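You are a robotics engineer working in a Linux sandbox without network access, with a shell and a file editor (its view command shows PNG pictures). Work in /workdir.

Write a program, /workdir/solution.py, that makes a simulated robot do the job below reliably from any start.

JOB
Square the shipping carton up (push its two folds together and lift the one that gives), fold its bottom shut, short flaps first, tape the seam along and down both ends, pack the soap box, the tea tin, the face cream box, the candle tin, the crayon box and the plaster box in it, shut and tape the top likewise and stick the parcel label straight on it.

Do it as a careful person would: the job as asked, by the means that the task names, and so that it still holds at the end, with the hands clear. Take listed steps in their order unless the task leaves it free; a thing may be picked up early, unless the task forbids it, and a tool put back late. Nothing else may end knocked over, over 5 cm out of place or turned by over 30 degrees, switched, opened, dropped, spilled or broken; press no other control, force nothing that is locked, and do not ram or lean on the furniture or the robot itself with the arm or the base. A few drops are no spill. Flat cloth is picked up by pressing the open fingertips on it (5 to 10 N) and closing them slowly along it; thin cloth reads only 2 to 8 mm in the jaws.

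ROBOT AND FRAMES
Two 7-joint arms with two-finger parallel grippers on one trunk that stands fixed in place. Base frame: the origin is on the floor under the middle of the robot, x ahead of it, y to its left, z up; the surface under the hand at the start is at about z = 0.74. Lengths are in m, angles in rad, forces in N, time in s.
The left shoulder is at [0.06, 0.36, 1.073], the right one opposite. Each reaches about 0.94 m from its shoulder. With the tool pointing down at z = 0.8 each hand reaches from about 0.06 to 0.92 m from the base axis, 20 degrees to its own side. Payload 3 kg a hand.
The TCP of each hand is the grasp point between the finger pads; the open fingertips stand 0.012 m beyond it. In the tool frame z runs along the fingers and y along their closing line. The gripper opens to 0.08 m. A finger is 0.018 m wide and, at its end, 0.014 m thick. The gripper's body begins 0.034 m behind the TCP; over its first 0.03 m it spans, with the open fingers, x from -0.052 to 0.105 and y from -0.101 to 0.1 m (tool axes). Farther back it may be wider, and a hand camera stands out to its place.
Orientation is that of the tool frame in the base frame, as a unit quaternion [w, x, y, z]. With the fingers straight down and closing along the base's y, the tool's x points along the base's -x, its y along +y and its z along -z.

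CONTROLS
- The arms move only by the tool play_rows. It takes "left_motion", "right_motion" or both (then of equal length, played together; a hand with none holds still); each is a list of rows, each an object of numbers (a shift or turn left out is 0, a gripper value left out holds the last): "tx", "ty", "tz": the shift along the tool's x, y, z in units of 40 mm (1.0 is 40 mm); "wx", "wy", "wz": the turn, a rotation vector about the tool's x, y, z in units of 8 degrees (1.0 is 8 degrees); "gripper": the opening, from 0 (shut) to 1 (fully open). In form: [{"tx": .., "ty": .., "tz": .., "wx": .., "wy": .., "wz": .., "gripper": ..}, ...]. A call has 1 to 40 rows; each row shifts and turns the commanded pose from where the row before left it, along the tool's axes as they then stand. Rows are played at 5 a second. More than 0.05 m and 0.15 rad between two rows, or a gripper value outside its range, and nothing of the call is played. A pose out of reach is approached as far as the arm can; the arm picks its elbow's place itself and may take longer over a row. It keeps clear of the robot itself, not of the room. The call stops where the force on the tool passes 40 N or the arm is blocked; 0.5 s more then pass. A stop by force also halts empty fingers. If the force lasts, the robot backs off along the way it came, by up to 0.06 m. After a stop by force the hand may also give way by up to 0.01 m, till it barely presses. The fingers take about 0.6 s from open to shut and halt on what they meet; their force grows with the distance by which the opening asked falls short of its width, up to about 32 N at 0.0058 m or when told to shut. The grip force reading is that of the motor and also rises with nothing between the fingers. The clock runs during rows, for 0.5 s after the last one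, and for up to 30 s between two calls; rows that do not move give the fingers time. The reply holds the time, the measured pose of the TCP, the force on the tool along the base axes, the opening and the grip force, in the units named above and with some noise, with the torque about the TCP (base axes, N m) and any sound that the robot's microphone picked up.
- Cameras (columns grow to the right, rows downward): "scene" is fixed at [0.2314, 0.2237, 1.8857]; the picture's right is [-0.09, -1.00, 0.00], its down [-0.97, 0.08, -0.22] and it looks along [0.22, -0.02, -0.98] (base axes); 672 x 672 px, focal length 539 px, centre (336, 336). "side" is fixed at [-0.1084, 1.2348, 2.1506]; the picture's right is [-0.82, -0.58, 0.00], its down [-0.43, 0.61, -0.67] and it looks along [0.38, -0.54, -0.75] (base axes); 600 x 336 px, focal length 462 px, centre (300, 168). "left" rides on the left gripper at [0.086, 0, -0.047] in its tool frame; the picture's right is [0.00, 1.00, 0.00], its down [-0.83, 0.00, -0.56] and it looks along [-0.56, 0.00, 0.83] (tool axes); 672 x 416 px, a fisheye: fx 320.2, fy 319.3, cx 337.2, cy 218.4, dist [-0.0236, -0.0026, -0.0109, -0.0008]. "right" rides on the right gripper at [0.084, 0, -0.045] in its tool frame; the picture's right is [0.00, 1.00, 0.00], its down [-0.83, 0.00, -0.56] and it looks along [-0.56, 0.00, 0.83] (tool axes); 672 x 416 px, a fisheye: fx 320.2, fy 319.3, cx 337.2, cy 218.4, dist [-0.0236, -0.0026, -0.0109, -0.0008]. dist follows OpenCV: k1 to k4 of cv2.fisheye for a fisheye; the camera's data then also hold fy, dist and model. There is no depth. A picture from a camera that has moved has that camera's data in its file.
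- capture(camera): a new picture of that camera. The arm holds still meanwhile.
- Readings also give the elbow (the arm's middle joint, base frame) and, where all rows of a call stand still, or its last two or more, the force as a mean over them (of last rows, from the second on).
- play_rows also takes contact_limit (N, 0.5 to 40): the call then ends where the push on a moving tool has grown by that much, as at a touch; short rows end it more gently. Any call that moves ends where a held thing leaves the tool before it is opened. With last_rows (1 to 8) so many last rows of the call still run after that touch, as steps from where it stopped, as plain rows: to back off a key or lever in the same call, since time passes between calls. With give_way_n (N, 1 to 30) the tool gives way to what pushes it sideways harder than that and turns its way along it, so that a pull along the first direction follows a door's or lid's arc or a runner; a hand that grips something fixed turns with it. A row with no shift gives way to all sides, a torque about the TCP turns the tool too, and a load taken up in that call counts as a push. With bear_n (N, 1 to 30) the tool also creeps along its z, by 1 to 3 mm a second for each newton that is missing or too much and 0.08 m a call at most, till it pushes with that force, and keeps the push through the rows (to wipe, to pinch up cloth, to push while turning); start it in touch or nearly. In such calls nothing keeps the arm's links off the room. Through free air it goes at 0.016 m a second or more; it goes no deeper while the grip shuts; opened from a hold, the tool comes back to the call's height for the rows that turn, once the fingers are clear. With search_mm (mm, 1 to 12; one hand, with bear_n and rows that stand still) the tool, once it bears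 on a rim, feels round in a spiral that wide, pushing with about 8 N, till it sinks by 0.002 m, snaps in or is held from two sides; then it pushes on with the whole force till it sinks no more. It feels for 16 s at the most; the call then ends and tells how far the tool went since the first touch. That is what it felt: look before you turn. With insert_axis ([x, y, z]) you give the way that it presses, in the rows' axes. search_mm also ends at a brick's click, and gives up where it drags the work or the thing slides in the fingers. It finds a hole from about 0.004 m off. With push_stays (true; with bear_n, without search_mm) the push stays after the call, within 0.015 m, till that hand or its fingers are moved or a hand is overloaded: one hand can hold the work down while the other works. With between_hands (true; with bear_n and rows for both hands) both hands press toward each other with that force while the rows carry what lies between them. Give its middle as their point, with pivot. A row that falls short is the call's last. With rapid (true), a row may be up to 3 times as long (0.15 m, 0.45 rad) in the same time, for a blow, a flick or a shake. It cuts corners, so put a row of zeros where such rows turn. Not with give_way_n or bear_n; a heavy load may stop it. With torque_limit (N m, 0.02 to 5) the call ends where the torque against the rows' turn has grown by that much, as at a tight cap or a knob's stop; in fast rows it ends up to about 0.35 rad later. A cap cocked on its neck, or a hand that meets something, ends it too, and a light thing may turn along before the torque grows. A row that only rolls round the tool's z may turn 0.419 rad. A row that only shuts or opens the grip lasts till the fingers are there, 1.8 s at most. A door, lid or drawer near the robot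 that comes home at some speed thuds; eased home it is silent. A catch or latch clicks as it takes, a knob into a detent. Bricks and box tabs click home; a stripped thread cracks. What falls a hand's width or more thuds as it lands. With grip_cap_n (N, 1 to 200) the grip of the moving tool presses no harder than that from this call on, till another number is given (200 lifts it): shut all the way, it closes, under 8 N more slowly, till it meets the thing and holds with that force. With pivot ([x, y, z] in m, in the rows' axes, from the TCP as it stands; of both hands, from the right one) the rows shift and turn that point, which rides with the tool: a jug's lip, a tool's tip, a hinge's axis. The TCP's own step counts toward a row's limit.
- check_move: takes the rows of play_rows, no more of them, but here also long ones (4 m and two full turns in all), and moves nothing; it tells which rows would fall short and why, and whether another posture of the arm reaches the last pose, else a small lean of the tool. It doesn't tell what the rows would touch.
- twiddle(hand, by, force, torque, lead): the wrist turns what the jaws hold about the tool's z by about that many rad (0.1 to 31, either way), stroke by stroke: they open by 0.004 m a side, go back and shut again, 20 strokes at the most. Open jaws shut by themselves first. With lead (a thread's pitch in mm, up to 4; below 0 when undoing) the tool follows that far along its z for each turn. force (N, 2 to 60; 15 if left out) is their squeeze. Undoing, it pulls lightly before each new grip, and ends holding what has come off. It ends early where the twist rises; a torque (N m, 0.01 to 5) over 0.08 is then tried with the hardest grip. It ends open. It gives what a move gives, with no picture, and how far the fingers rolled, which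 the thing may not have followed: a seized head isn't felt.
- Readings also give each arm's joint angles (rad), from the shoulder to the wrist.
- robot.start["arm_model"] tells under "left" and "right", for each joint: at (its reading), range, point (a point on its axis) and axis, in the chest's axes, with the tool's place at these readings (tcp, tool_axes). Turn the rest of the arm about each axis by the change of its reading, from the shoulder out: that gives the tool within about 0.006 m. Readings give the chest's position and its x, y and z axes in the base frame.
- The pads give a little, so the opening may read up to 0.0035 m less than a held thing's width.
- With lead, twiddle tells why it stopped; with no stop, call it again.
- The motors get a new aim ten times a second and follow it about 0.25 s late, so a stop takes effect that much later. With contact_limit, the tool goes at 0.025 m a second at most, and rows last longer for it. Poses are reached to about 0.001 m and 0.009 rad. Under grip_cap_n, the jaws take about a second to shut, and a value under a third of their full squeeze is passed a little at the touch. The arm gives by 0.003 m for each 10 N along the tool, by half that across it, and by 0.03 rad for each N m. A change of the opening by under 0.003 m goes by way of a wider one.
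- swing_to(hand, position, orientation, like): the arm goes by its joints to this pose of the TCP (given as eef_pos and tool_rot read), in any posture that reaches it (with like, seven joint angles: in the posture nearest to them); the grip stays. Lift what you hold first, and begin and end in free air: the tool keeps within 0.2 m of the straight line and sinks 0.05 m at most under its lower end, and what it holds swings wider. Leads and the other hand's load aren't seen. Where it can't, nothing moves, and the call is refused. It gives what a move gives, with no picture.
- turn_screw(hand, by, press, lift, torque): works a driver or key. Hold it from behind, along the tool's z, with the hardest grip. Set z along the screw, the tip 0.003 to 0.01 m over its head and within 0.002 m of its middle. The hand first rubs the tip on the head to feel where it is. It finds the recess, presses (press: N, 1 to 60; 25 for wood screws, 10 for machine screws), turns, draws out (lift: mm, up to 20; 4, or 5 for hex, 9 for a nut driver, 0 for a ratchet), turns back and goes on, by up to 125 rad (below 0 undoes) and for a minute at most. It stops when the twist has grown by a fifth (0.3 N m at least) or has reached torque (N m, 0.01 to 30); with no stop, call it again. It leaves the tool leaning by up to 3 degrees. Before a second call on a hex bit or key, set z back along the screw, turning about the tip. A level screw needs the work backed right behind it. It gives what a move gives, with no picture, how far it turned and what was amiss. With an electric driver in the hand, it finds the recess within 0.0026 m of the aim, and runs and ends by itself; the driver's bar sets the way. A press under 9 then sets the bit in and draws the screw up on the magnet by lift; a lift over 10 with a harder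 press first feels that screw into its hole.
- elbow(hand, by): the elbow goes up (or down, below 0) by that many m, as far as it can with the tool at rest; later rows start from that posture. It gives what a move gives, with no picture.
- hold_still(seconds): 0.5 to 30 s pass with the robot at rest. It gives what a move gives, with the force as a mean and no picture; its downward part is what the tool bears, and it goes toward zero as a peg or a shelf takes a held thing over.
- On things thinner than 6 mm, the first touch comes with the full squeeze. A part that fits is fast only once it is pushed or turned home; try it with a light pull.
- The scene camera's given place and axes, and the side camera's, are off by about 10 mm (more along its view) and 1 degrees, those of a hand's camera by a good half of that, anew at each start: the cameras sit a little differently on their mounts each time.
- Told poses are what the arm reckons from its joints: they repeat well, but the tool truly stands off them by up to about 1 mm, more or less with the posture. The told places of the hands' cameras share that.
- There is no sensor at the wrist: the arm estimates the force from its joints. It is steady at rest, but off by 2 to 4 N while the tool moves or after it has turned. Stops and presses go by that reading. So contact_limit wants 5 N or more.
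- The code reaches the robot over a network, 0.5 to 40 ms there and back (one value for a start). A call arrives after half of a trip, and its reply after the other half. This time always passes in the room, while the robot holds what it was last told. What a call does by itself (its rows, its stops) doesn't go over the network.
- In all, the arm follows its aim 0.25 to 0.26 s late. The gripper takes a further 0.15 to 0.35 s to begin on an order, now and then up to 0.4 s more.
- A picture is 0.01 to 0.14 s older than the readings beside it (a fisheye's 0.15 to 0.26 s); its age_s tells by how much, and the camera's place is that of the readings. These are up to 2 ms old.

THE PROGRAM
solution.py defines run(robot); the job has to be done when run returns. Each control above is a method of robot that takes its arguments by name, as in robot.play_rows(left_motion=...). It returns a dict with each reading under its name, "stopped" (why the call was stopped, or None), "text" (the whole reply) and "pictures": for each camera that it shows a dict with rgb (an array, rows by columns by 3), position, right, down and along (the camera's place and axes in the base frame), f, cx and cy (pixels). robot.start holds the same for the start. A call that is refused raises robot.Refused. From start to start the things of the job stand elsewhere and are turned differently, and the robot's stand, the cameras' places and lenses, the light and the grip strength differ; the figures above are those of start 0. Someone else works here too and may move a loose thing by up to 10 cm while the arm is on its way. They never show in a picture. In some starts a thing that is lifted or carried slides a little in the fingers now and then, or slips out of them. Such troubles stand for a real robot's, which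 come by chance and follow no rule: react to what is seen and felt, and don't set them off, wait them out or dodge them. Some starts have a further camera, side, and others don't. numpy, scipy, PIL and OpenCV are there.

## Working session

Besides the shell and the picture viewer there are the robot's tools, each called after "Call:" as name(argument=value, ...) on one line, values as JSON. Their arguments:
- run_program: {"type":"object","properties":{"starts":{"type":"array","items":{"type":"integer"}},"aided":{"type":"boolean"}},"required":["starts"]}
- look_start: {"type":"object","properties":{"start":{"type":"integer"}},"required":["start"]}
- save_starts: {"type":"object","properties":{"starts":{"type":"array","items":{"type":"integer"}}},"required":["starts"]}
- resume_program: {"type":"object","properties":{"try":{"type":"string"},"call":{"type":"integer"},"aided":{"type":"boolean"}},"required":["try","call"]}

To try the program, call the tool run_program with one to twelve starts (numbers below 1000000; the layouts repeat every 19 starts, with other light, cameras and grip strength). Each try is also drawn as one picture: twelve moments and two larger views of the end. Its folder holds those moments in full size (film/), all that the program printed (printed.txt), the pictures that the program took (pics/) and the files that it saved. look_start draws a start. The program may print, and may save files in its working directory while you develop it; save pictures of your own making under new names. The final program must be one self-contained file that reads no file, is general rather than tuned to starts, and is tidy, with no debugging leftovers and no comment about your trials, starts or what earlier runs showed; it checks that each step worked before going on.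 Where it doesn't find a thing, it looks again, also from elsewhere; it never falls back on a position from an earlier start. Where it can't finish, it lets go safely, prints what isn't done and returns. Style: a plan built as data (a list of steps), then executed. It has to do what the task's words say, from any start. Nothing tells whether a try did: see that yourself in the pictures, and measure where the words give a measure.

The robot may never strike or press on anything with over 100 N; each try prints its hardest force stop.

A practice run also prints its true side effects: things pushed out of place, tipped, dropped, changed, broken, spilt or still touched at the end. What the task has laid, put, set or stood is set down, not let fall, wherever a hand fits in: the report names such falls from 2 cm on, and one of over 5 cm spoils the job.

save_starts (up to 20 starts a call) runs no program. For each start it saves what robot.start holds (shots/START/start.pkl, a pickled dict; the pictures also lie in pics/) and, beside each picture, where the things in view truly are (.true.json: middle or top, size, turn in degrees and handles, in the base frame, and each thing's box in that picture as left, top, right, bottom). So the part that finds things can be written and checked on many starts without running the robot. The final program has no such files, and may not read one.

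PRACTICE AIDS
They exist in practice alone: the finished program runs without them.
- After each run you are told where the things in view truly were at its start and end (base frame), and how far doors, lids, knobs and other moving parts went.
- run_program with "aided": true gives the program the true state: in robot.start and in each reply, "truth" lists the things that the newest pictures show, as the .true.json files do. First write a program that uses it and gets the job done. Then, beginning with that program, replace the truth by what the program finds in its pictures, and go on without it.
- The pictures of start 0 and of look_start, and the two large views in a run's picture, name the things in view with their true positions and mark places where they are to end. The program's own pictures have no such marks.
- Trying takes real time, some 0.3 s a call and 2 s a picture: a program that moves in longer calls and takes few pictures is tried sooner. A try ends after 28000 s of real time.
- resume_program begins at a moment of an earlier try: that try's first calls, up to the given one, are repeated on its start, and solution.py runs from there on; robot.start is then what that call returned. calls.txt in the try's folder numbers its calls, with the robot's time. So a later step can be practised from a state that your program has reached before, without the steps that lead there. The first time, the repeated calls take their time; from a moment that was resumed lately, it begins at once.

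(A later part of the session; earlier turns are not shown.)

```bash
cd /workdir && ls && wc -l src/*.py && cat src/a_base.py
```

```text
bak
build
dev
pics
runs
shots
solution.py
src
start0
   218 src/a_base.py
   467 src/b_arm.py
   269 src/c_view.py
   208 src/d_find.py
    27 src/e_room.py
    23 src/f_eyes.py
   175 src/g_poses.py
   823 src/h_job.py
  2210 total
"""Sets up a flat shipping carton, tapes its bottom, packs it, tapes its top and labels it.

The file has four parts: geometry, motion (Arm, Rig), sight (View, Eyes) and the job, whose
steps are listed in PLAN at the end.  Poses are 4 x 4 matrices in the base frame, lengths are
in metres, and angles are in degrees except for joint angles.
"""
import itertools
import math
from collections import Counter, namedtuple
from contextlib import suppress

import cv2
import numpy as np
from scipy.ndimage import maximum_filter1d
from scipy.optimize import least_squares
from scipy.spatial.transform import Rotation

# ---------------------------------------------------------------------------- geometry

X, Y, Z = np.eye(3)
HANDS = ("left", "right")
inv, norm = np.linalg.inv, np.linalg.norm


class Trouble(Exception):
    """A step did not come out as it should."""


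class FellShort(Trouble):
    """An arm did not get to its aim."""


def vec(*values):
    return np.array(values, float)


def unit(v):
    return v / norm(v, axis=-1, keepdims=True)


def sin(angle):
    return np.sin(np.radians(angle))


def cos(angle):
    return np.cos(np.radians(angle))


def pose(position=(0, 0, 0), rotation=np.eye(3)):
    matrix = np.eye(4)
    matrix[:3, :3], matrix[:3, 3] = rotation, position
    return matrix


def shift(x=0.0, y=0.0, z=0.0):
    return pose((x, y, z))


def lifted(frame, by):
    return shift(z=by) @ frame


def turn(axis, angle):
    return pose(rotation=cv2.Rodrigues(axis * math.radians(angle))[0])


def level(x, y, z, yaw):
    """An upright frame, turned about the vertical."""
    return shift(x, y, z) @ turn(Z, yaw)


def axes(z, x):
    """The frame with this z axis whose x axis lies nearest to x."""
    z = unit(z)
    x = unit(x - z * (x @ z))
    return pose(rotation=np.column_stack([x, np.cross(z, x), z]))


def yaw_of(frame):
    return math.degrees(math.atan2(frame[1, 0], frame[0, 0]))


def wrap(angle, period=360):
    return (angle + period / 2) % period - period / 2


def apply(frame, points):
    return np.asarray(points) @ frame[:3, :3].T + frame[:3, 3]


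def apart(a, b):
    """The distance and the angle between two poses."""
    cosine = (np.trace(a[:3, :3].T @ b[:3, :3]) - 1) / 2
    return norm(a[:3, 3] - b[:3, 3]), math.degrees(math.acos(np.clip(cosine, -1, 1)))


def between(a, b, share):
    swing = Rotation.from_matrix(a[:3, :3].T @ b[:3, :3]).as_rotvec()
    return pose(a[:3, 3] + share * (b[:3, 3] - a[:3, 3]),
                a[:3, :3] @ Rotation.from_rotvec(swing * share).as_matrix())


def sweep(start, end, step):
    """Evenly spaced values from start to end, no farther apart than step."""
    return np.linspace(start, end, math.ceil(abs(end - start) / step) + 1)


class Box:
    """A solid between two corners of a frame."""

    def __init__(self, frame, low, high):
        low, high = vec(*low), vec(*high)
        self.frame, self.half = frame @ pose((low + high) / 2), np.abs(high - low) / 2

    def local(self, points):
        return (points - self.frame[:3, 3]) @ self.frame[:3, :3]

    def distance(self, points):
        beyond = np.abs(self.local(points)) - self.half
        return norm(np.maximum(beyond, 0), axis=-1) + np.minimum(beyond.max(-1), 0)

    def hides(self, eye, points):
        """Which of the points lie behind this box, as seen from the eye."""
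        start, half = self.local(eye), np.maximum(self.half - 0.0012, 0.0002)
        way = self.local(points) - start + 1e-12
        a, b = (-half - start) / way, (half - start) / way
        enters, leaves = np.minimum(a, b).max(-1), np.maximum(a, b).min(-1)
        return (enters < leaves) & (enters < 1) & (leaves > 0)


class Drum(Box):
    """The upright cylinder inside a box."""

    def distance(self, points):
        local = self.local(points)
        beyond = np.stack([norm(local[..., :2], axis=-1), np.abs(local[..., 2])], -1) - self.half[1:]
        return norm(np.maximum(beyond, 0), axis=-1) + np.minimum(beyond.max(-1), 0)


# ---------------------------------------------------------------------------- the things

TABLE = 0.74
TABLE_DEPTH, TABLE_WIDTH = 0.76, 1.2
TRAY_FLOOR = TABLE + 0.004

# The carton's inside.  Its frames have x along its length and y across it.
LENGTH, WIDTH, HEIGHT, CARD = 0.24, 0.17, 0.102, 0.0035
FLAT_TOP = 0.0125
LABEL_LENGTH, LABEL_WIDTH, FEEDER_TOP = 0.114, 0.076, TABLE + 0.075

# A pair of flaps: their outward direction, their hinges' distance from the middle and height
# over the rim, their length, half their width, and the place of the first of them in SIDES.
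Flaps = namedtuple("Flaps", "out hinge height length half first")
SHORT = Flaps(X, (LENGTH + CARD) / 2, -0.004, 0.0855, 0.082, 0)
LONG = Flaps(Y, (WIDTH + CARD) / 2, 0.0, 0.0855, 0.118, 2)
SIDES = ((SHORT, -1), (SHORT, 1), (LONG, -1), (LONG, 1))
UPRIGHT_RIM = TABLE + CARD / 2 + HEIGHT
UPTURNED_RIM = TABLE + LONG.length + HEIGHT
FLOOR = TABLE + 0.0075


class Carton(namedtuple("Carton", "frame skew upper lower taped", defaults=[(0,) * 4, (0,) * 4, False])):
    """The opened carton: the middle of its upper rim, how far it is out of square, how far the upper
    and lower flaps are folded inward (in the order of SIDES), and whether the upper seam is taped."""

    @classmethod
    def lying(cls, flat, angle):
        """The flat carton, once its short walls are raised to this angle."""
        middle = shift(LONG.hinge * cos(angle), -HEIGHT / 2, CARD / 2 + LONG.hinge * sin(angle))
        return cls(flat @ middle @ turn(X, 90), 90 - angle)

    def panels(self):
        """Wall, upper and lower flap of each side: a frame on its hinge, half its width, its length."""
        across = vec(sin(self.skew), cos(self.skew), 0)
        for (flaps, side), upper, lower in zip(SIDES, self.upper, self.lower):
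            out, along = (X, across) if flaps is SHORT else (across, -X)
            wall = self.frame @ pose(side * flaps.hinge * out + flaps.height * Z) @ axes(Z, side * along)
            foot = wall @ shift(z=-HEIGHT - 2 * flaps.height)
            yield foot, SHORT.hinge + LONG.hinge - flaps.hinge, HEIGHT + 2 * flaps.height
            yield wall @ turn(X, -upper), flaps.half, flaps.length
            yield foot @ turn(X, lower - 180), flaps.half, flaps.length

    def boxes(self):
        return [Box(frame, (-half, -CARD / 2, 0), (half, CARD / 2, length)) for frame, half, length in self.panels()]


# The tape gun's frame: the middle of its handle, x toward the roller, z up as it lies.
GUN_HEIGHT = TABLE + 0.029
ROLL, ROLL_RADIUS, CORE_RADIUS = vec(0.130, 0.026, 0.024), 0.054, 0.037
ROLLER = vec(0.235, -0.033, 0)


class Item(namedtuple("Item", "name colour size shape row side place", defaults=[None])):
    """A thing to be packed.  It is gripped across its second size; row and side say where it goes,
    along and across the carton; place is the middle of its foot."""

    def restings(self):
        """As it stands, and on each side that it may fall on."""
        length, width, height = self.size
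        sizes = [(length, height, width)] + [(height, width, length)] * (length > width)
        return [self] + [self._replace(size=size, shape=self.shape.replace("tin", "lying tin")) for size in sizes]

    def turns(self):
        """The turns after which it looks the same."""
        return range(0, 360, 15 if self.shape == "tin" else 90 if self.size[0] == self.size[1] else 180)

    def box(self):
        solid = Drum if self.shape == "tin" else Box
        return solid(self.place, vec(*self.size) * (-0.5, -0.5, 0), vec(*self.size) * (0.5, 0.5, 1))


SOAP = Item("soap box", "yellow", (0.075, 0.048, 0.028), "box", 1, -1)
TEA = Item("tea tin", "green", (0.050, 0.050, 0.042), "tin", 1, 1)
CREAM = Item("face cream box", "pink", (0.048, 0.048, 0.042), "box", -1, 1)
CANDLE = Item("candle tin", "purple", (0.052, 0.052, 0.034), "tin", 0, 1)
CRAYONS = Item("crayon box", "orange", (0.078, 0.045, 0.020), "box", -1, -1)
PLASTERS = Item("plaster box", "blue", (0.070, 0.044, 0.026), "box", 0, -1)
ITEMS = (SOAP, TEA, CREAM, CANDLE, CRAYONS, PLASTERS)
```

```bash
cd /workdir && cat src/b_arm.py
```

```text
# ---------------------------------------------------------------------------- motion

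TIP, FINGER_WIDTH, FINGER, OPEN = 0.012, 0.018, 0.014, 0.08
DOWN = axes(-Z, -X)
NO_BALLS = np.zeros((0, 4))
ROW_TIME, TOP_SPEED, TOP_SPIN = 0.2, 0.24, 42
GIVE = 0.00035  # how far an arm yields to each newton
JOLT = 35  # a touch of so many newtons ends a move that is meant to press


def other(hand):
    return HANDS[hand == "left"]


def own_side(hand):
    return 1 if hand == "left" else -1


def beads(a, b, radius):
    """Balls (x, y, z, radius) in a row; the robot and its load are modelled by these."""
    count = int(norm(np.subtract(a, b)) / radius * 1.2) + 2
    return [(*centre, radius) for centre in np.linspace(a, b, count)]


def placed(frame, balls):
    return np.column_stack([apply(frame, balls[:, :3]), balls[:, 3]])


def clearances(balls, boxes):
    return np.min([box.distance(balls[..., :3]) for box in boxes], axis=0) - balls[..., 3]


def clearance(balls, boxes):
    return clearances(balls, boxes).min(-1)


def spacing(one, two):
    a, b = one[..., :, None, :], two[..., None, :, :]
    return (norm(a[..., :3] - b[..., :3], axis=-1) - a[..., 3] - b[..., 3]).min((-1, -2))


def hand_balls(opening=OPEN):
    fingers = [(0, side * (opening / 2 + y), z, radius) for side in (-1, 1)
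               for y, z, radius in ((0.007, 0.002, 0.011), (0.016, -0.02, 0.013))]
    return np.array(fingers + beads((0, -0.08, -0.056), (0, 0.08, -0.056), 0.024)
                    + beads((0, -0.075, -0.08), (0, 0.075, -0.08), 0.031)
                    + [(-0.034, 0, -0.064, 0.024), (0.089, 0, -0.057, 0.017), (0.052, 0, -0.082, 0.014)])


def steps(start, path, speed=TOP_SPEED, spin=TOP_SPIN):
    """The poses, one for each row, that lead from start through the path."""
    return [between(a, b, share) for a, b in zip([start, *path], path)
            for share in np.linspace(0, 1, row_count(a, b, speed, spin) + 1)[1:]]


def row_count(a, b, speed, spin):
    distance, angle = apart(a, b)
    return max(1, math.ceil(max(distance / speed, angle / spin) / ROW_TIME - 1e-6))


def by_hand(*paths):
    """For each hand that has a pose or a path, a list of poses."""
    return {hand: list(np.reshape(path, (-1, 4, 4))) for hand, path in zip(HANDS, paths) if path is not None}


def in_step(*series):
    """The series made equally long: a shorter one waits at its end."""
    times = np.arange(max(map(len, series)))
    return [each[np.minimum(times, len(each) - 1)] for each in series]


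class Arm:
    """A model of one arm, to foresee its joints.  Joints come as arrays of n postures by 7."""

    JOINTS = ((0, 0, 0), (0, 0, -90), (0, 0.316, 90), (0.0825, 0, 90),
              (-0.0825, 0.384, -90), (0, 0, 90), (0.088, 0, 90), (0, 0.207, 0))
    EASY = vec(-0.5, 0, 2.2, 0, 1.2)
    LINKS = (beads((0, 0, -0.3), (0, 0, -0.05), 0.07),
             beads((0, 0, -0.07), (0, 0, 0.07), 0.06) + beads((0, -0.07, 0.03), (0, -0.16, 0), 0.06),
             beads((0, 0, -0.14), (0, 0, -0.07), 0.06) + beads((0.03, 0.03, -0.04), (0.08, 0.05, 0), 0.056),
             beads((0, 0, -0.06), (0, 0, 0.06), 0.056) + beads((-0.04, 0.04, 0.03), (-0.0825, 0.1, 0), 0.056),
             beads((0, 0, -0.28), (0, 0, -0.21), 0.056) + beads((0, 0.06, -0.17), (0, 0.085, -0.05), 0.032)
             + beads((0, 0.04, 0), (0, 0.075, 0), 0.058),
             beads((0, 0, -0.01), (0, 0, 0.015), 0.048) + beads((0.088, 0.04, 0), (0.088, -0.015, 0), 0.045),
             beads((0, 0, 0.03), (0, 0, 0.075), 0.043) + beads((0.03, 0.03, 0.082), (0.05, 0.05, 0.082), 0.024))
    AT_SHOULDER = len(LINKS[0]) + 4

    def __init__(self, hand, model, chest):
        self.mirror = m = 1 if hand == "right" else -1
        self.signs = vec(m, 1, m, -1, m, -1, m)
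        self.zeros = vec(0, 0, 0, 0, 0, 4, m, 4 - m) * math.pi / 4
        self.low, self.high = np.transpose(model["range"])
        self.shoulder = vec(*chest) + model["point"][0]
        self.offsets = [turn(X, twist) @ shift(a, 0, d) for a, d, twist in self.JOINTS]
        self.shape = np.concatenate([link * (vec(1, 1, m, 1) if k % 2 else vec(1, m, 1, 1))
                                     for k, link in enumerate(self.LINKS)])
        self.owner = [k for k, link in enumerate(self.LINKS) for _ in link]

    def frames(self, joints):
        angles = np.pad(joints * self.signs, ((0, 0), (0, 1))) + self.zeros
        spins = np.tile(np.eye(4), angles.shape + (1, 1))
        spins[..., 0, 0] = spins[..., 1, 1] = np.cos(angles)
        spins[..., 1, 0], spins[..., 0, 1] = np.sin(angles), -np.sin(angles)
        frame = pose(self.shoulder)
        for k, offset in enumerate(self.offsets):
            spins[:, k] = frame = frame @ offset @ spins[:, k]
        return spins

    def balls(self, joints, carried=NO_BALLS):
        """The links, and with them what is carried in the tool's frame."""
        shape = np.concatenate([self.shape, carried])
        frames = self.frames(joints)[:, self.owner + [7] * len(carried)]
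        centres = np.einsum("nkij,kj->nki", frames[..., :3, :3], shape[:, :3]) + frames[..., :3, 3]
        return np.concatenate([centres, np.broadcast_to(shape[:, 3:], centres.shape[:2] + (1,))], -1)

    def margin(self, joints):
        return np.minimum(joints - self.low, self.high - joints).min(-1)

    def follow(self, joints, path):
        """The joints along a path, when they move as little as they can, and the worst miss."""
        trail, miss = [], np.zeros(len(joints))
        for goal in path:
            for _ in range(3):
                frames = self.frames(joints)
                tool, spin = frames[:, 7], frames[:, :7, :3, 2] * self.signs[:, None]
                twist = goal[:3, :3] @ tool[:, :3, :3].transpose(0, 2, 1)
                twist = (twist - twist.transpose(0, 2, 1))[:, (2, 0, 1), (1, 2, 0)] / 2
                error = np.concatenate([goal[:3, 3] - tool[:, :3, 3], twist], 1)
                rates = np.concatenate([np.cross(spin, tool[:, None, :3, 3] - frames[:, :7, :3, 3]), spin], 2)
                for _ in range(2):
                    damped = rates.transpose(0, 2, 1) @ rates + 1e-4 * np.eye(6)
                    change = (rates @ np.linalg.solve(damped, error[..., None]))[..., 0]
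                    rates[(joints + change < self.low) | (joints + change > self.high)] = 0
                change /= np.maximum(1, np.abs(change).max(1, keepdims=True) / 0.4)
                joints = np.clip(joints + change, self.low, self.high)
            miss = np.maximum(miss, norm(error, axis=1))
            trail.append(joints)
        return np.array(trail), miss

    def postures(self, tool):
        """Postures all round the elbow's circle that put the tool at this pose."""
        m, z = self.mirror, tool[:3, 2]
        q7 = np.linspace(self.low[6], self.high[6], 400)
        x6 = -np.cos(q7)[:, None] * tool[:3, 0] + np.sin(m * q7)[:, None] * tool[:3, 1]
        wrist = tool[:3, 3] - 0.207 * z - 0.088 * x6 - self.shoulder
        span, way = norm(wrist, axis=1), unit(wrist)
        upper, fore = math.hypot(0.316, 0.0825), math.hypot(0.384, 0.0825)
        found = []
        with np.errstate(invalid="ignore"):
            at_wrist, at_shoulder = (np.arccos((a * a + span ** 2 - b * b) / (2 * a * span)) + math.asin(0.0825 / a)
                                     for a, b in ((fore, upper), (upper, fore)))
            aside, ahead = (way * x6).sum(1), way @ z
            for flip in (1, -1):
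                q6 = np.arctan2(aside, ahead) + flip * np.arccos(np.cos(at_wrist) / np.hypot(aside, ahead))
                z5 = np.cos(q6)[:, None] * z + np.sin(q6)[:, None] * x6
                z4, z6 = unit(np.cross(way, z5)), np.cross(x6, z)
                z3 = np.cos(at_shoulder)[:, None] * way - np.sin(at_shoulder)[:, None] * np.cross(z4, way)
                q5 = np.arctan2((np.cross(z4, z6) * z5).sum(1), (z4 * z6).sum(1))
                for lean in (1, -1):
                    q1 = np.arctan2(lean * z3[:, 1], lean * z3[:, 0])
                    z2 = np.column_stack([-np.sin(q1), np.cos(q1), 0 * q1])
                    q3 = np.arctan2((np.cross(z2, z4) * z3).sum(1), (z2 * z4).sum(1))
                    found.append(np.column_stack([m * q1, lean * np.arccos(z3[:, 2]), m * q3,
                                                  at_wrist + at_shoulder, m * q5, q6, q7]))
            found = np.concatenate(found)
            return found[(self.margin(found) > 0) & (np.abs(found[:, 2]) < 1.6)]


# How a hand gets somewhere: rows, swings to postures, more rows; the joints foreseen on the way
# and at each pose of the path that follows.
Way = namedtuple("Way", "strain before swings after trail work path", defaults=[None] * 6)


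class Rig:
    """Moves the hands through poses given in the base frame."""

    def __init__(self, robot):
        self.robot, self.reply = robot, robot.start
        self.arms = {h: Arm(h, robot.start["arm_model"][h], robot.start["chest position"]) for h in HANDS}
        self.aim = {hand: self.tool(hand) for hand in HANDS}
        self.load = {hand: NO_BALLS for hand in HANDS}
        self.room = furniture(shift(0.2, 0.66, TABLE))  # at its tightest, till it has been seen
        self.heard = []

    def tool(self, hand):
        w, x, y, z = self.reply[hand + "_tool_rot"]
        return pose(self.reply[hand + "_eef_pos"], Rotation.from_quat([x, y, z, w]).as_matrix())

    def joints(self, hand):
        return np.array([self.reply[hand + "_joint angles"]])

    def force(self, hand):
        return vec(*self.reply[hand + "_force"])

    def opening(self, hand):
        return self.reply[hand + "_opening"]

    def boxes(self, but=()):
        return [box for name, boxes in self.room.items() if name not in but for box in boxes]

    def carried(self, hand):
        return np.concatenate([hand_balls(self.opening(hand)), self.load[hand]])

    def body(self, hand, joints=None):
        return self.arms[hand].balls(self.joints(hand) if joints is None else joints, self.carried(hand))

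    def note(self, reply):
        self.reply = reply
        for text in reply["text"].splitlines():
            if text.startswith("heard:"):
                self.heard += text[6:].replace(",", " ").split()

    def wait(self, seconds=0.5):
        self.note(self.robot.hold_still(seconds=seconds))

    def jaws(self, hand, opening):
        self.note(self.robot.play_rows(**{hand + "_motion": [{"gripper": min(opening / OPEN, 1)}]}))
        return self.opening(hand)

    def play(self, poses, jaws=None, **options):
        """Plays a row for each pose.  False if it ended at a touch that was asked for."""
        count = max(map(len, poses.values()))
        for first in range(0, count, 40):
            motions = {}
            for hand, path in poses.items():
                rows = motions[hand + "_motion"] = []
                for k in range(first, min(first + 40, count)):
                    goal = path[min(k, len(path) - 1)]
                    step, self.aim[hand] = inv(self.aim[hand]) @ goal, goal
                    values = np.r_[step[:3, 3] / 0.04, Rotation.from_matrix(step[:3, :3]).as_rotvec(True) / 8]
                    rows.append(dict(zip(("tx", "ty", "tz", "wx", "wy", "wz"), values.tolist())))
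                    if jaws and hand in jaws:
                        rows[-1]["gripper"] = min(jaws[hand] / OPEN, 1)
            self.note(self.robot.play_rows(**motions, **options))
            stop = self.reply["stopped"]
            if stop or any(apart(self.tool(hand), self.aim[hand])[0] > 0.025 for hand in poses):
                self.halt(poses)
                if "contact_limit" in options:
                    return False
                raise Trouble(stop) if stop else FellShort("an arm fell short")
        return True

    def halt(self, hands):
        """These hands stay where they got to.  A lost load also stops the other one, which takes up its aim again."""
        idle = {hand: [self.aim[hand]] for hand in HANDS
                if hand not in hands and "left the tool" in (self.reply["stopped"] or "")}
        self.aim.update({hand: self.tool(hand) for hand in (*hands, *idle)})
        if idle:
            self.play(idle)

    def go(self, left=None, right=None, speed=TOP_SPEED, spin=TOP_SPIN, jaws=None, **options):
        """Moves straight from pose to pose; two hands keep in step."""
        paths = by_hand(left, right)
        poses = {hand: [self.aim[hand]] for hand in paths}
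        for k in range(max(map(len, paths.values()))):
            legs = {hand: (poses[hand][-1], path[min(k, len(path) - 1)]) for hand, path in paths.items()}
            count = max(row_count(a, b, speed, spin) for a, b in legs.values())
            for hand, (a, b) in legs.items():
                poses[hand] += [between(a, b, (n + 1) / count) for n in range(count)]
        return self.play({hand: path[1:] for hand, path in poses.items()}, jaws, **options)

    def rise(self, *hands, by=0.06, **options):
        self.go(**{hand: shift(z=by) @ self.aim[hand] for hand in hands}, **options)

    def retreat(self, **paths):
        """Backs off along a path, as far as the arm can follow it."""
        with suppress(FellShort):
            self.go(**paths)

    def bear(self, hand, onto, force):
        """Lowers the hand onto a level face, till it presses with about this force."""
        self.go(**{hand: lifted(onto, 0.004)}, speed=0.08)
        wanted = self.force(hand)[2] + force
        self.go(**{hand: lifted(onto, -0.002)}, speed=0.015, contact_limit=JOLT)
        for _ in range(5):
            missing = wanted - self.force(hand)[2]
            if missing > 2:
                self.rise(hand, by=-min(GIVE * missing, 0.004), speed=0.012, contact_limit=JOLT)

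    def reach(self, left=None, right=None, jaws=None):
        """Brings the hands through free air to where their paths begin, in postures that suit the paths."""
        paths = by_hand(left, right)
        for _ in range(3):
            with suppress(FellShort):
                self.travel(self.ways(paths), jaws)
            for _ in range(2):
                if all(apart(self.tool(hand), path[0])[0] < 0.006 for hand, path in paths.items()):
                    return
                self.wait()
            self.aim.update({hand: self.tool(hand) for hand in paths})
        raise FellShort("an arm does not get to its work")

    def ways(self, paths):
        """A way for each hand; the first is planned anew if it leaves the second no room."""
        ways = {}
        for hand in [*paths, *paths][:2 * len(paths) - 1]:
            if hand not in ways or ways[other(hand)].strain > 0.1:
                work = ways[other(hand)].work if ways else None if len(paths) == 2 else self.joints(other(hand))
                ways[hand] = self.way(hand, paths[hand], len(paths) == 1, work)
        for hand, way in ways.items():
            if way.strain > 0.6:
                raise Trouble(f"the {hand} arm finds no clear way")
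        return ways

    def travel(self, ways, jaws):
        """Both hands go together if they keep clear of each other so, else one after the other."""
        groups = [tuple(ways)]
        if len(ways) == 2:
            one, two = (self.body(hand, ways[hand].trail) for hand in HANDS)
            together = spacing(*in_step(one, two))
            if together.min() < min(0.03, *together[[0, -1]]) - 0.005 or any(way.swings for way in ways.values()):
                left_first = min(spacing(one, two[0]).min(), spacing(one[-1], two).min())
                right_first = min(spacing(one[0], two).min(), spacing(one, two[-1]).min())
                groups = [("left",), ("right",)][::1 if left_first > right_first else -1]
                if max(left_first, right_first) < min(0.005, *together[[0, -1]]) - 0.002:
                    for hand, in groups:
                        self.travel(self.ways({hand: ways[hand].path}), jaws)
                    return
        for group in groups:
            if any(ways[hand].before for hand in group):
                self.play({hand: ways[hand].before for hand in group}, jaws)
            for hand in group:
                for posture in ways[hand].swings:
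                    self.swing(hand, posture)
                if ways[hand].after:
                    self.play({hand: ways[hand].after}, jaws)

    def swing(self, hand, posture, splits=2):
        """Goes to a posture by the joints, in parts if it is too far for one swing."""
        goal = self.arms[hand].frames(posture[None])[0, 7]
        x, y, z, w = Rotation.from_matrix(goal[:3, :3]).as_quat().tolist()
        try:
            self.note(self.robot.swing_to(hand=hand, position=goal[:3, 3].tolist(), orientation=[w, x, y, z],
                                          like=posture.tolist()))
        except self.robot.Refused as refusal:
            if not splits:
                raise Trouble(str(refusal)) from refusal
            self.swing(hand, (self.joints(hand)[0] + posture) / 2, splits - 1)
            self.swing(hand, posture, splits - 1)
        self.aim[hand], stop = goal, self.reply["stopped"]
        if stop:
            self.halt([hand])
            raise Trouble(stop)

    def strain(self, hand, trail, miss):
        """For each of n trails: 0 if it is followed well clear of the joints' ends and of the room."""
        arm = self.arms[hand]
        links = arm.balls(trail.reshape(-1, 7))[:, Arm.AT_SHOULDER:]
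        room, carton = (clearance(links, boxes).reshape(trail.shape[:2]).min(0)
                        for boxes in (self.boxes(but=("carton",)), self.room.get("carton") or self.room["table"]))
        return (50 * np.maximum(miss - 0.002, 0) + np.maximum(0.1 - arm.margin(trail).min(0), 0)
                + 10 * np.maximum(0.02 - room, 0) + 8 * np.clip(0.015 - carton, 0, 0.03))

    def easiest(self, hand, paths, costs=None):
        """Of several paths, which may have costs of their own, the one that suits the arm best."""
        arm, best = self.arms[hand], (np.inf, None)
        costs = np.add(costs or 0, [apart(self.aim[hand], path[0])[1] / 3000 for path in paths])
        for k in np.argsort(costs):
            ends = arm.postures(paths[k][0]) if costs[k] < best[0] else []
            if len(ends):
                trails = arm.follow(ends[::len(ends) // 20 + 1], steps(paths[k][0], paths[k]))
                best = min(best, (costs[k] + self.strain(hand, *trails).min(), k))
        if best[1] is None:
            raise Trouble(f"the {hand} arm does not reach")
        return paths[best[1]]

    def crowding(self, hand, trail, alone, every=1, room=0.025):
        """0 for each trail that keeps as clear of the room, and of an arm that stays, as its ends allow."""
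        balls = self.body(hand, trail.reshape(-1, 7)).reshape(*trail.shape[:-1], -1, 4)
        links = len(self.arms[hand].shape)
        parts = [clearances(balls[..., part, :][..., ::every, :], self.boxes())
                 for part in (slice(Arm.AT_SHOULDER, links), slice(links, None))]
        if alone:
            parts.append(spacing(balls[..., ::2 * every - 1, :], self.body(other(hand))[0, ::2 * every - 1])[..., None])

        def shortfall(gaps):
            ends = gaps[[0, -1]].min(0)
            wanted = np.minimum(ends, np.clip(ends.min(-1, keepdims=True), 0.003, room))
            return np.maximum(wanted - 0.003 - gaps.min(0), 0).max(-1)

        return 10 * sum(map(shortfall, parts))

    def jostling(self, hand, work, other_work):
        """0 if, at work, each arm's links keep clear of the other arm and its hand."""
        if other_work is None:
            return 0
        one, two = in_step(self.body(hand, work), self.body(other(hand), other_work))
        links = len(self.arms[hand].shape)
        gap = spacing(one[:, :links], two).min()
        if len(other_work) > 1:
            gap = min(gap, spacing(one, two[:, :links]).min())
        return min(10 * max(0.02 - gap, 0), 0.4)

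    def way(self, hand, path, alone, other_work):
        """The plainest way to the path's beginning that leaves the arm fit for the path."""
        marks = np.cumsum([len(steps(a, [b])) for a, b in zip([path[0], *path], path)])
        best, rows = Way(np.inf), steps(path[0], path)
        for enough, ways in ((0.03, self.ways_by_rows), (0.08, self.ways_by_swings)):
            for batch in ways(hand, rows, alone):
                for way in batch:
                    if way.strain < best.strain - 0.01:
                        work = way.work[marks - 1]
                        strain = (way.strain + self.crowding(hand, way.trail, alone)
                                  + self.jostling(hand, work, other_work))
                        if strain < best.strain - 0.01:
                            best = way._replace(strain=strain, work=work, path=path)
                if best.strain < enough:
                    return best
            if best.strain < 0.08:
                return best
        if best.work is None:
            raise Trouble(f"the {hand} arm does not reach")
        return best

    def ways_by_rows(self, hand, work, alone):
        start = self.aim[hand]
        for route in self.routes(start, work[0]):
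            rows = steps(start, route)
            gaps = clearance(np.array([placed(row, self.carried(hand)) for row in [start, *rows]]), self.boxes())
            if gaps.min() > min(0.025, *gaps[[0, -1]]) - 0.03:
                trail, miss = self.arms[hand].follow(self.joints(hand), [start] + rows + work)
                there = trail[:len(rows) + 1, 0]
                strain = self.strain(hand, trail[len(rows) // 3:], miss)[0] + max(abs(there[-1, 2]) - 1.2, 0)
                yield [Way(strain, rows, [], [], there, trail[len(there):, 0])]

    def ways_by_swings(self, hand, work, alone):
        """Straight swings first, then those by way of an easy posture, then by way of scattered ones."""
        arm, start, now = self.arms[hand], self.aim[hand], self.joints(hand)
        scatter = np.random.default_rng(0)
        for lift, tidy, spread in (*itertools.product((0.04, 0.1, 0.17), (0, 0.6), [0]), (0, 0.3, 0),
                                   (0.06, 0.4, 0.5), (0.14, 0.4, 0.6)):
            up, down = steps(start, [lifted(start, lift)]), steps(lifted(work[0], lift), work[:1])
            ends = arm.postures(lifted(work[0], lift))
            rising, miss = arm.follow(now, up)
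            if not len(ends) or lift and miss[0] > 0.004:
                continue
            ends = ends[::len(ends) // 50 + 1]
            trail, miss = arm.follow(ends, down + work)
            strains = (self.strain(hand, trail, miss) + 0.02 + (tidy + spread) / 40
                       + 0.02 * np.abs(trail[..., 2]).max(0) + 0.004 * norm(ends - now, axis=1))
            chosen = np.repeat(np.argsort(strains)[:24], 8 if spread else 1)
            middles = (rising[-1] + ends[chosen]) / 2 + scatter.normal(0, spread, (len(chosen), 7))
            middles[:, 1:6] += tidy * (Arm.EASY - middles[:, 1:6])
            middles = np.clip(middles, arm.low + 0.03, arm.high - 0.03)
            swings = np.concatenate([np.linspace(rising[-1], middles, 9), np.linspace(middles, ends[chosen], 9)[1:]])
            strains = np.maximum(strains[chosen], self.strain(hand, swings[3:], 0) + 0.03)
            wide = self.crowding(hand, swings, alone, every=2, room=0.06)
            yield [Way(strains[k] + wide[k] / 10, up, [middles[k], ends[chosen[k]]][not tidy:], down,
                       np.concatenate([now, rising[:, 0], swings[:, k], trail[:len(down), chosen[k]]]),
                       trail[len(down):, chosen[k]]) for k in np.argsort(strains + wide)[:24]]

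    @staticmethod
    def routes(start, goal):
        """Straight, then ever higher, then drawn in toward the robot; turning either way round."""
        spin = Rotation.from_matrix(goal[:3, :3] @ start[:3, :3].T).as_rotvec(True)[2]
        rounds = [0, -math.copysign(360, spin)][:1 + (abs(spin) > 50)]
        top = max(start[2, 3], goal[2, 3])
        for rise, draw in ((None, 0), (0, 0), (0.07, 0), (0.14, 0), (0.04, 0.12), (0.22, 0)):
            a, b = (end if rise is None else shift(z=top + rise - end[2, 3]) @ end for end in (start, goal))
            for extra in rounds:
                middle = [between(a, b, share) for share in (1 / 3, 2 / 3)]
                middle = [pose(m[:3, 3] - draw * X, turn(Z, extra * (k + 1) / 3)[:3, :3] @ m[:3, :3])
                          for k, m in enumerate(middle) if extra or draw]
                route = [start, a, *middle, b, goal]
                yield [to for at, to in zip(route, route[1:]) if not np.allclose(at, to)] or [goal]
```

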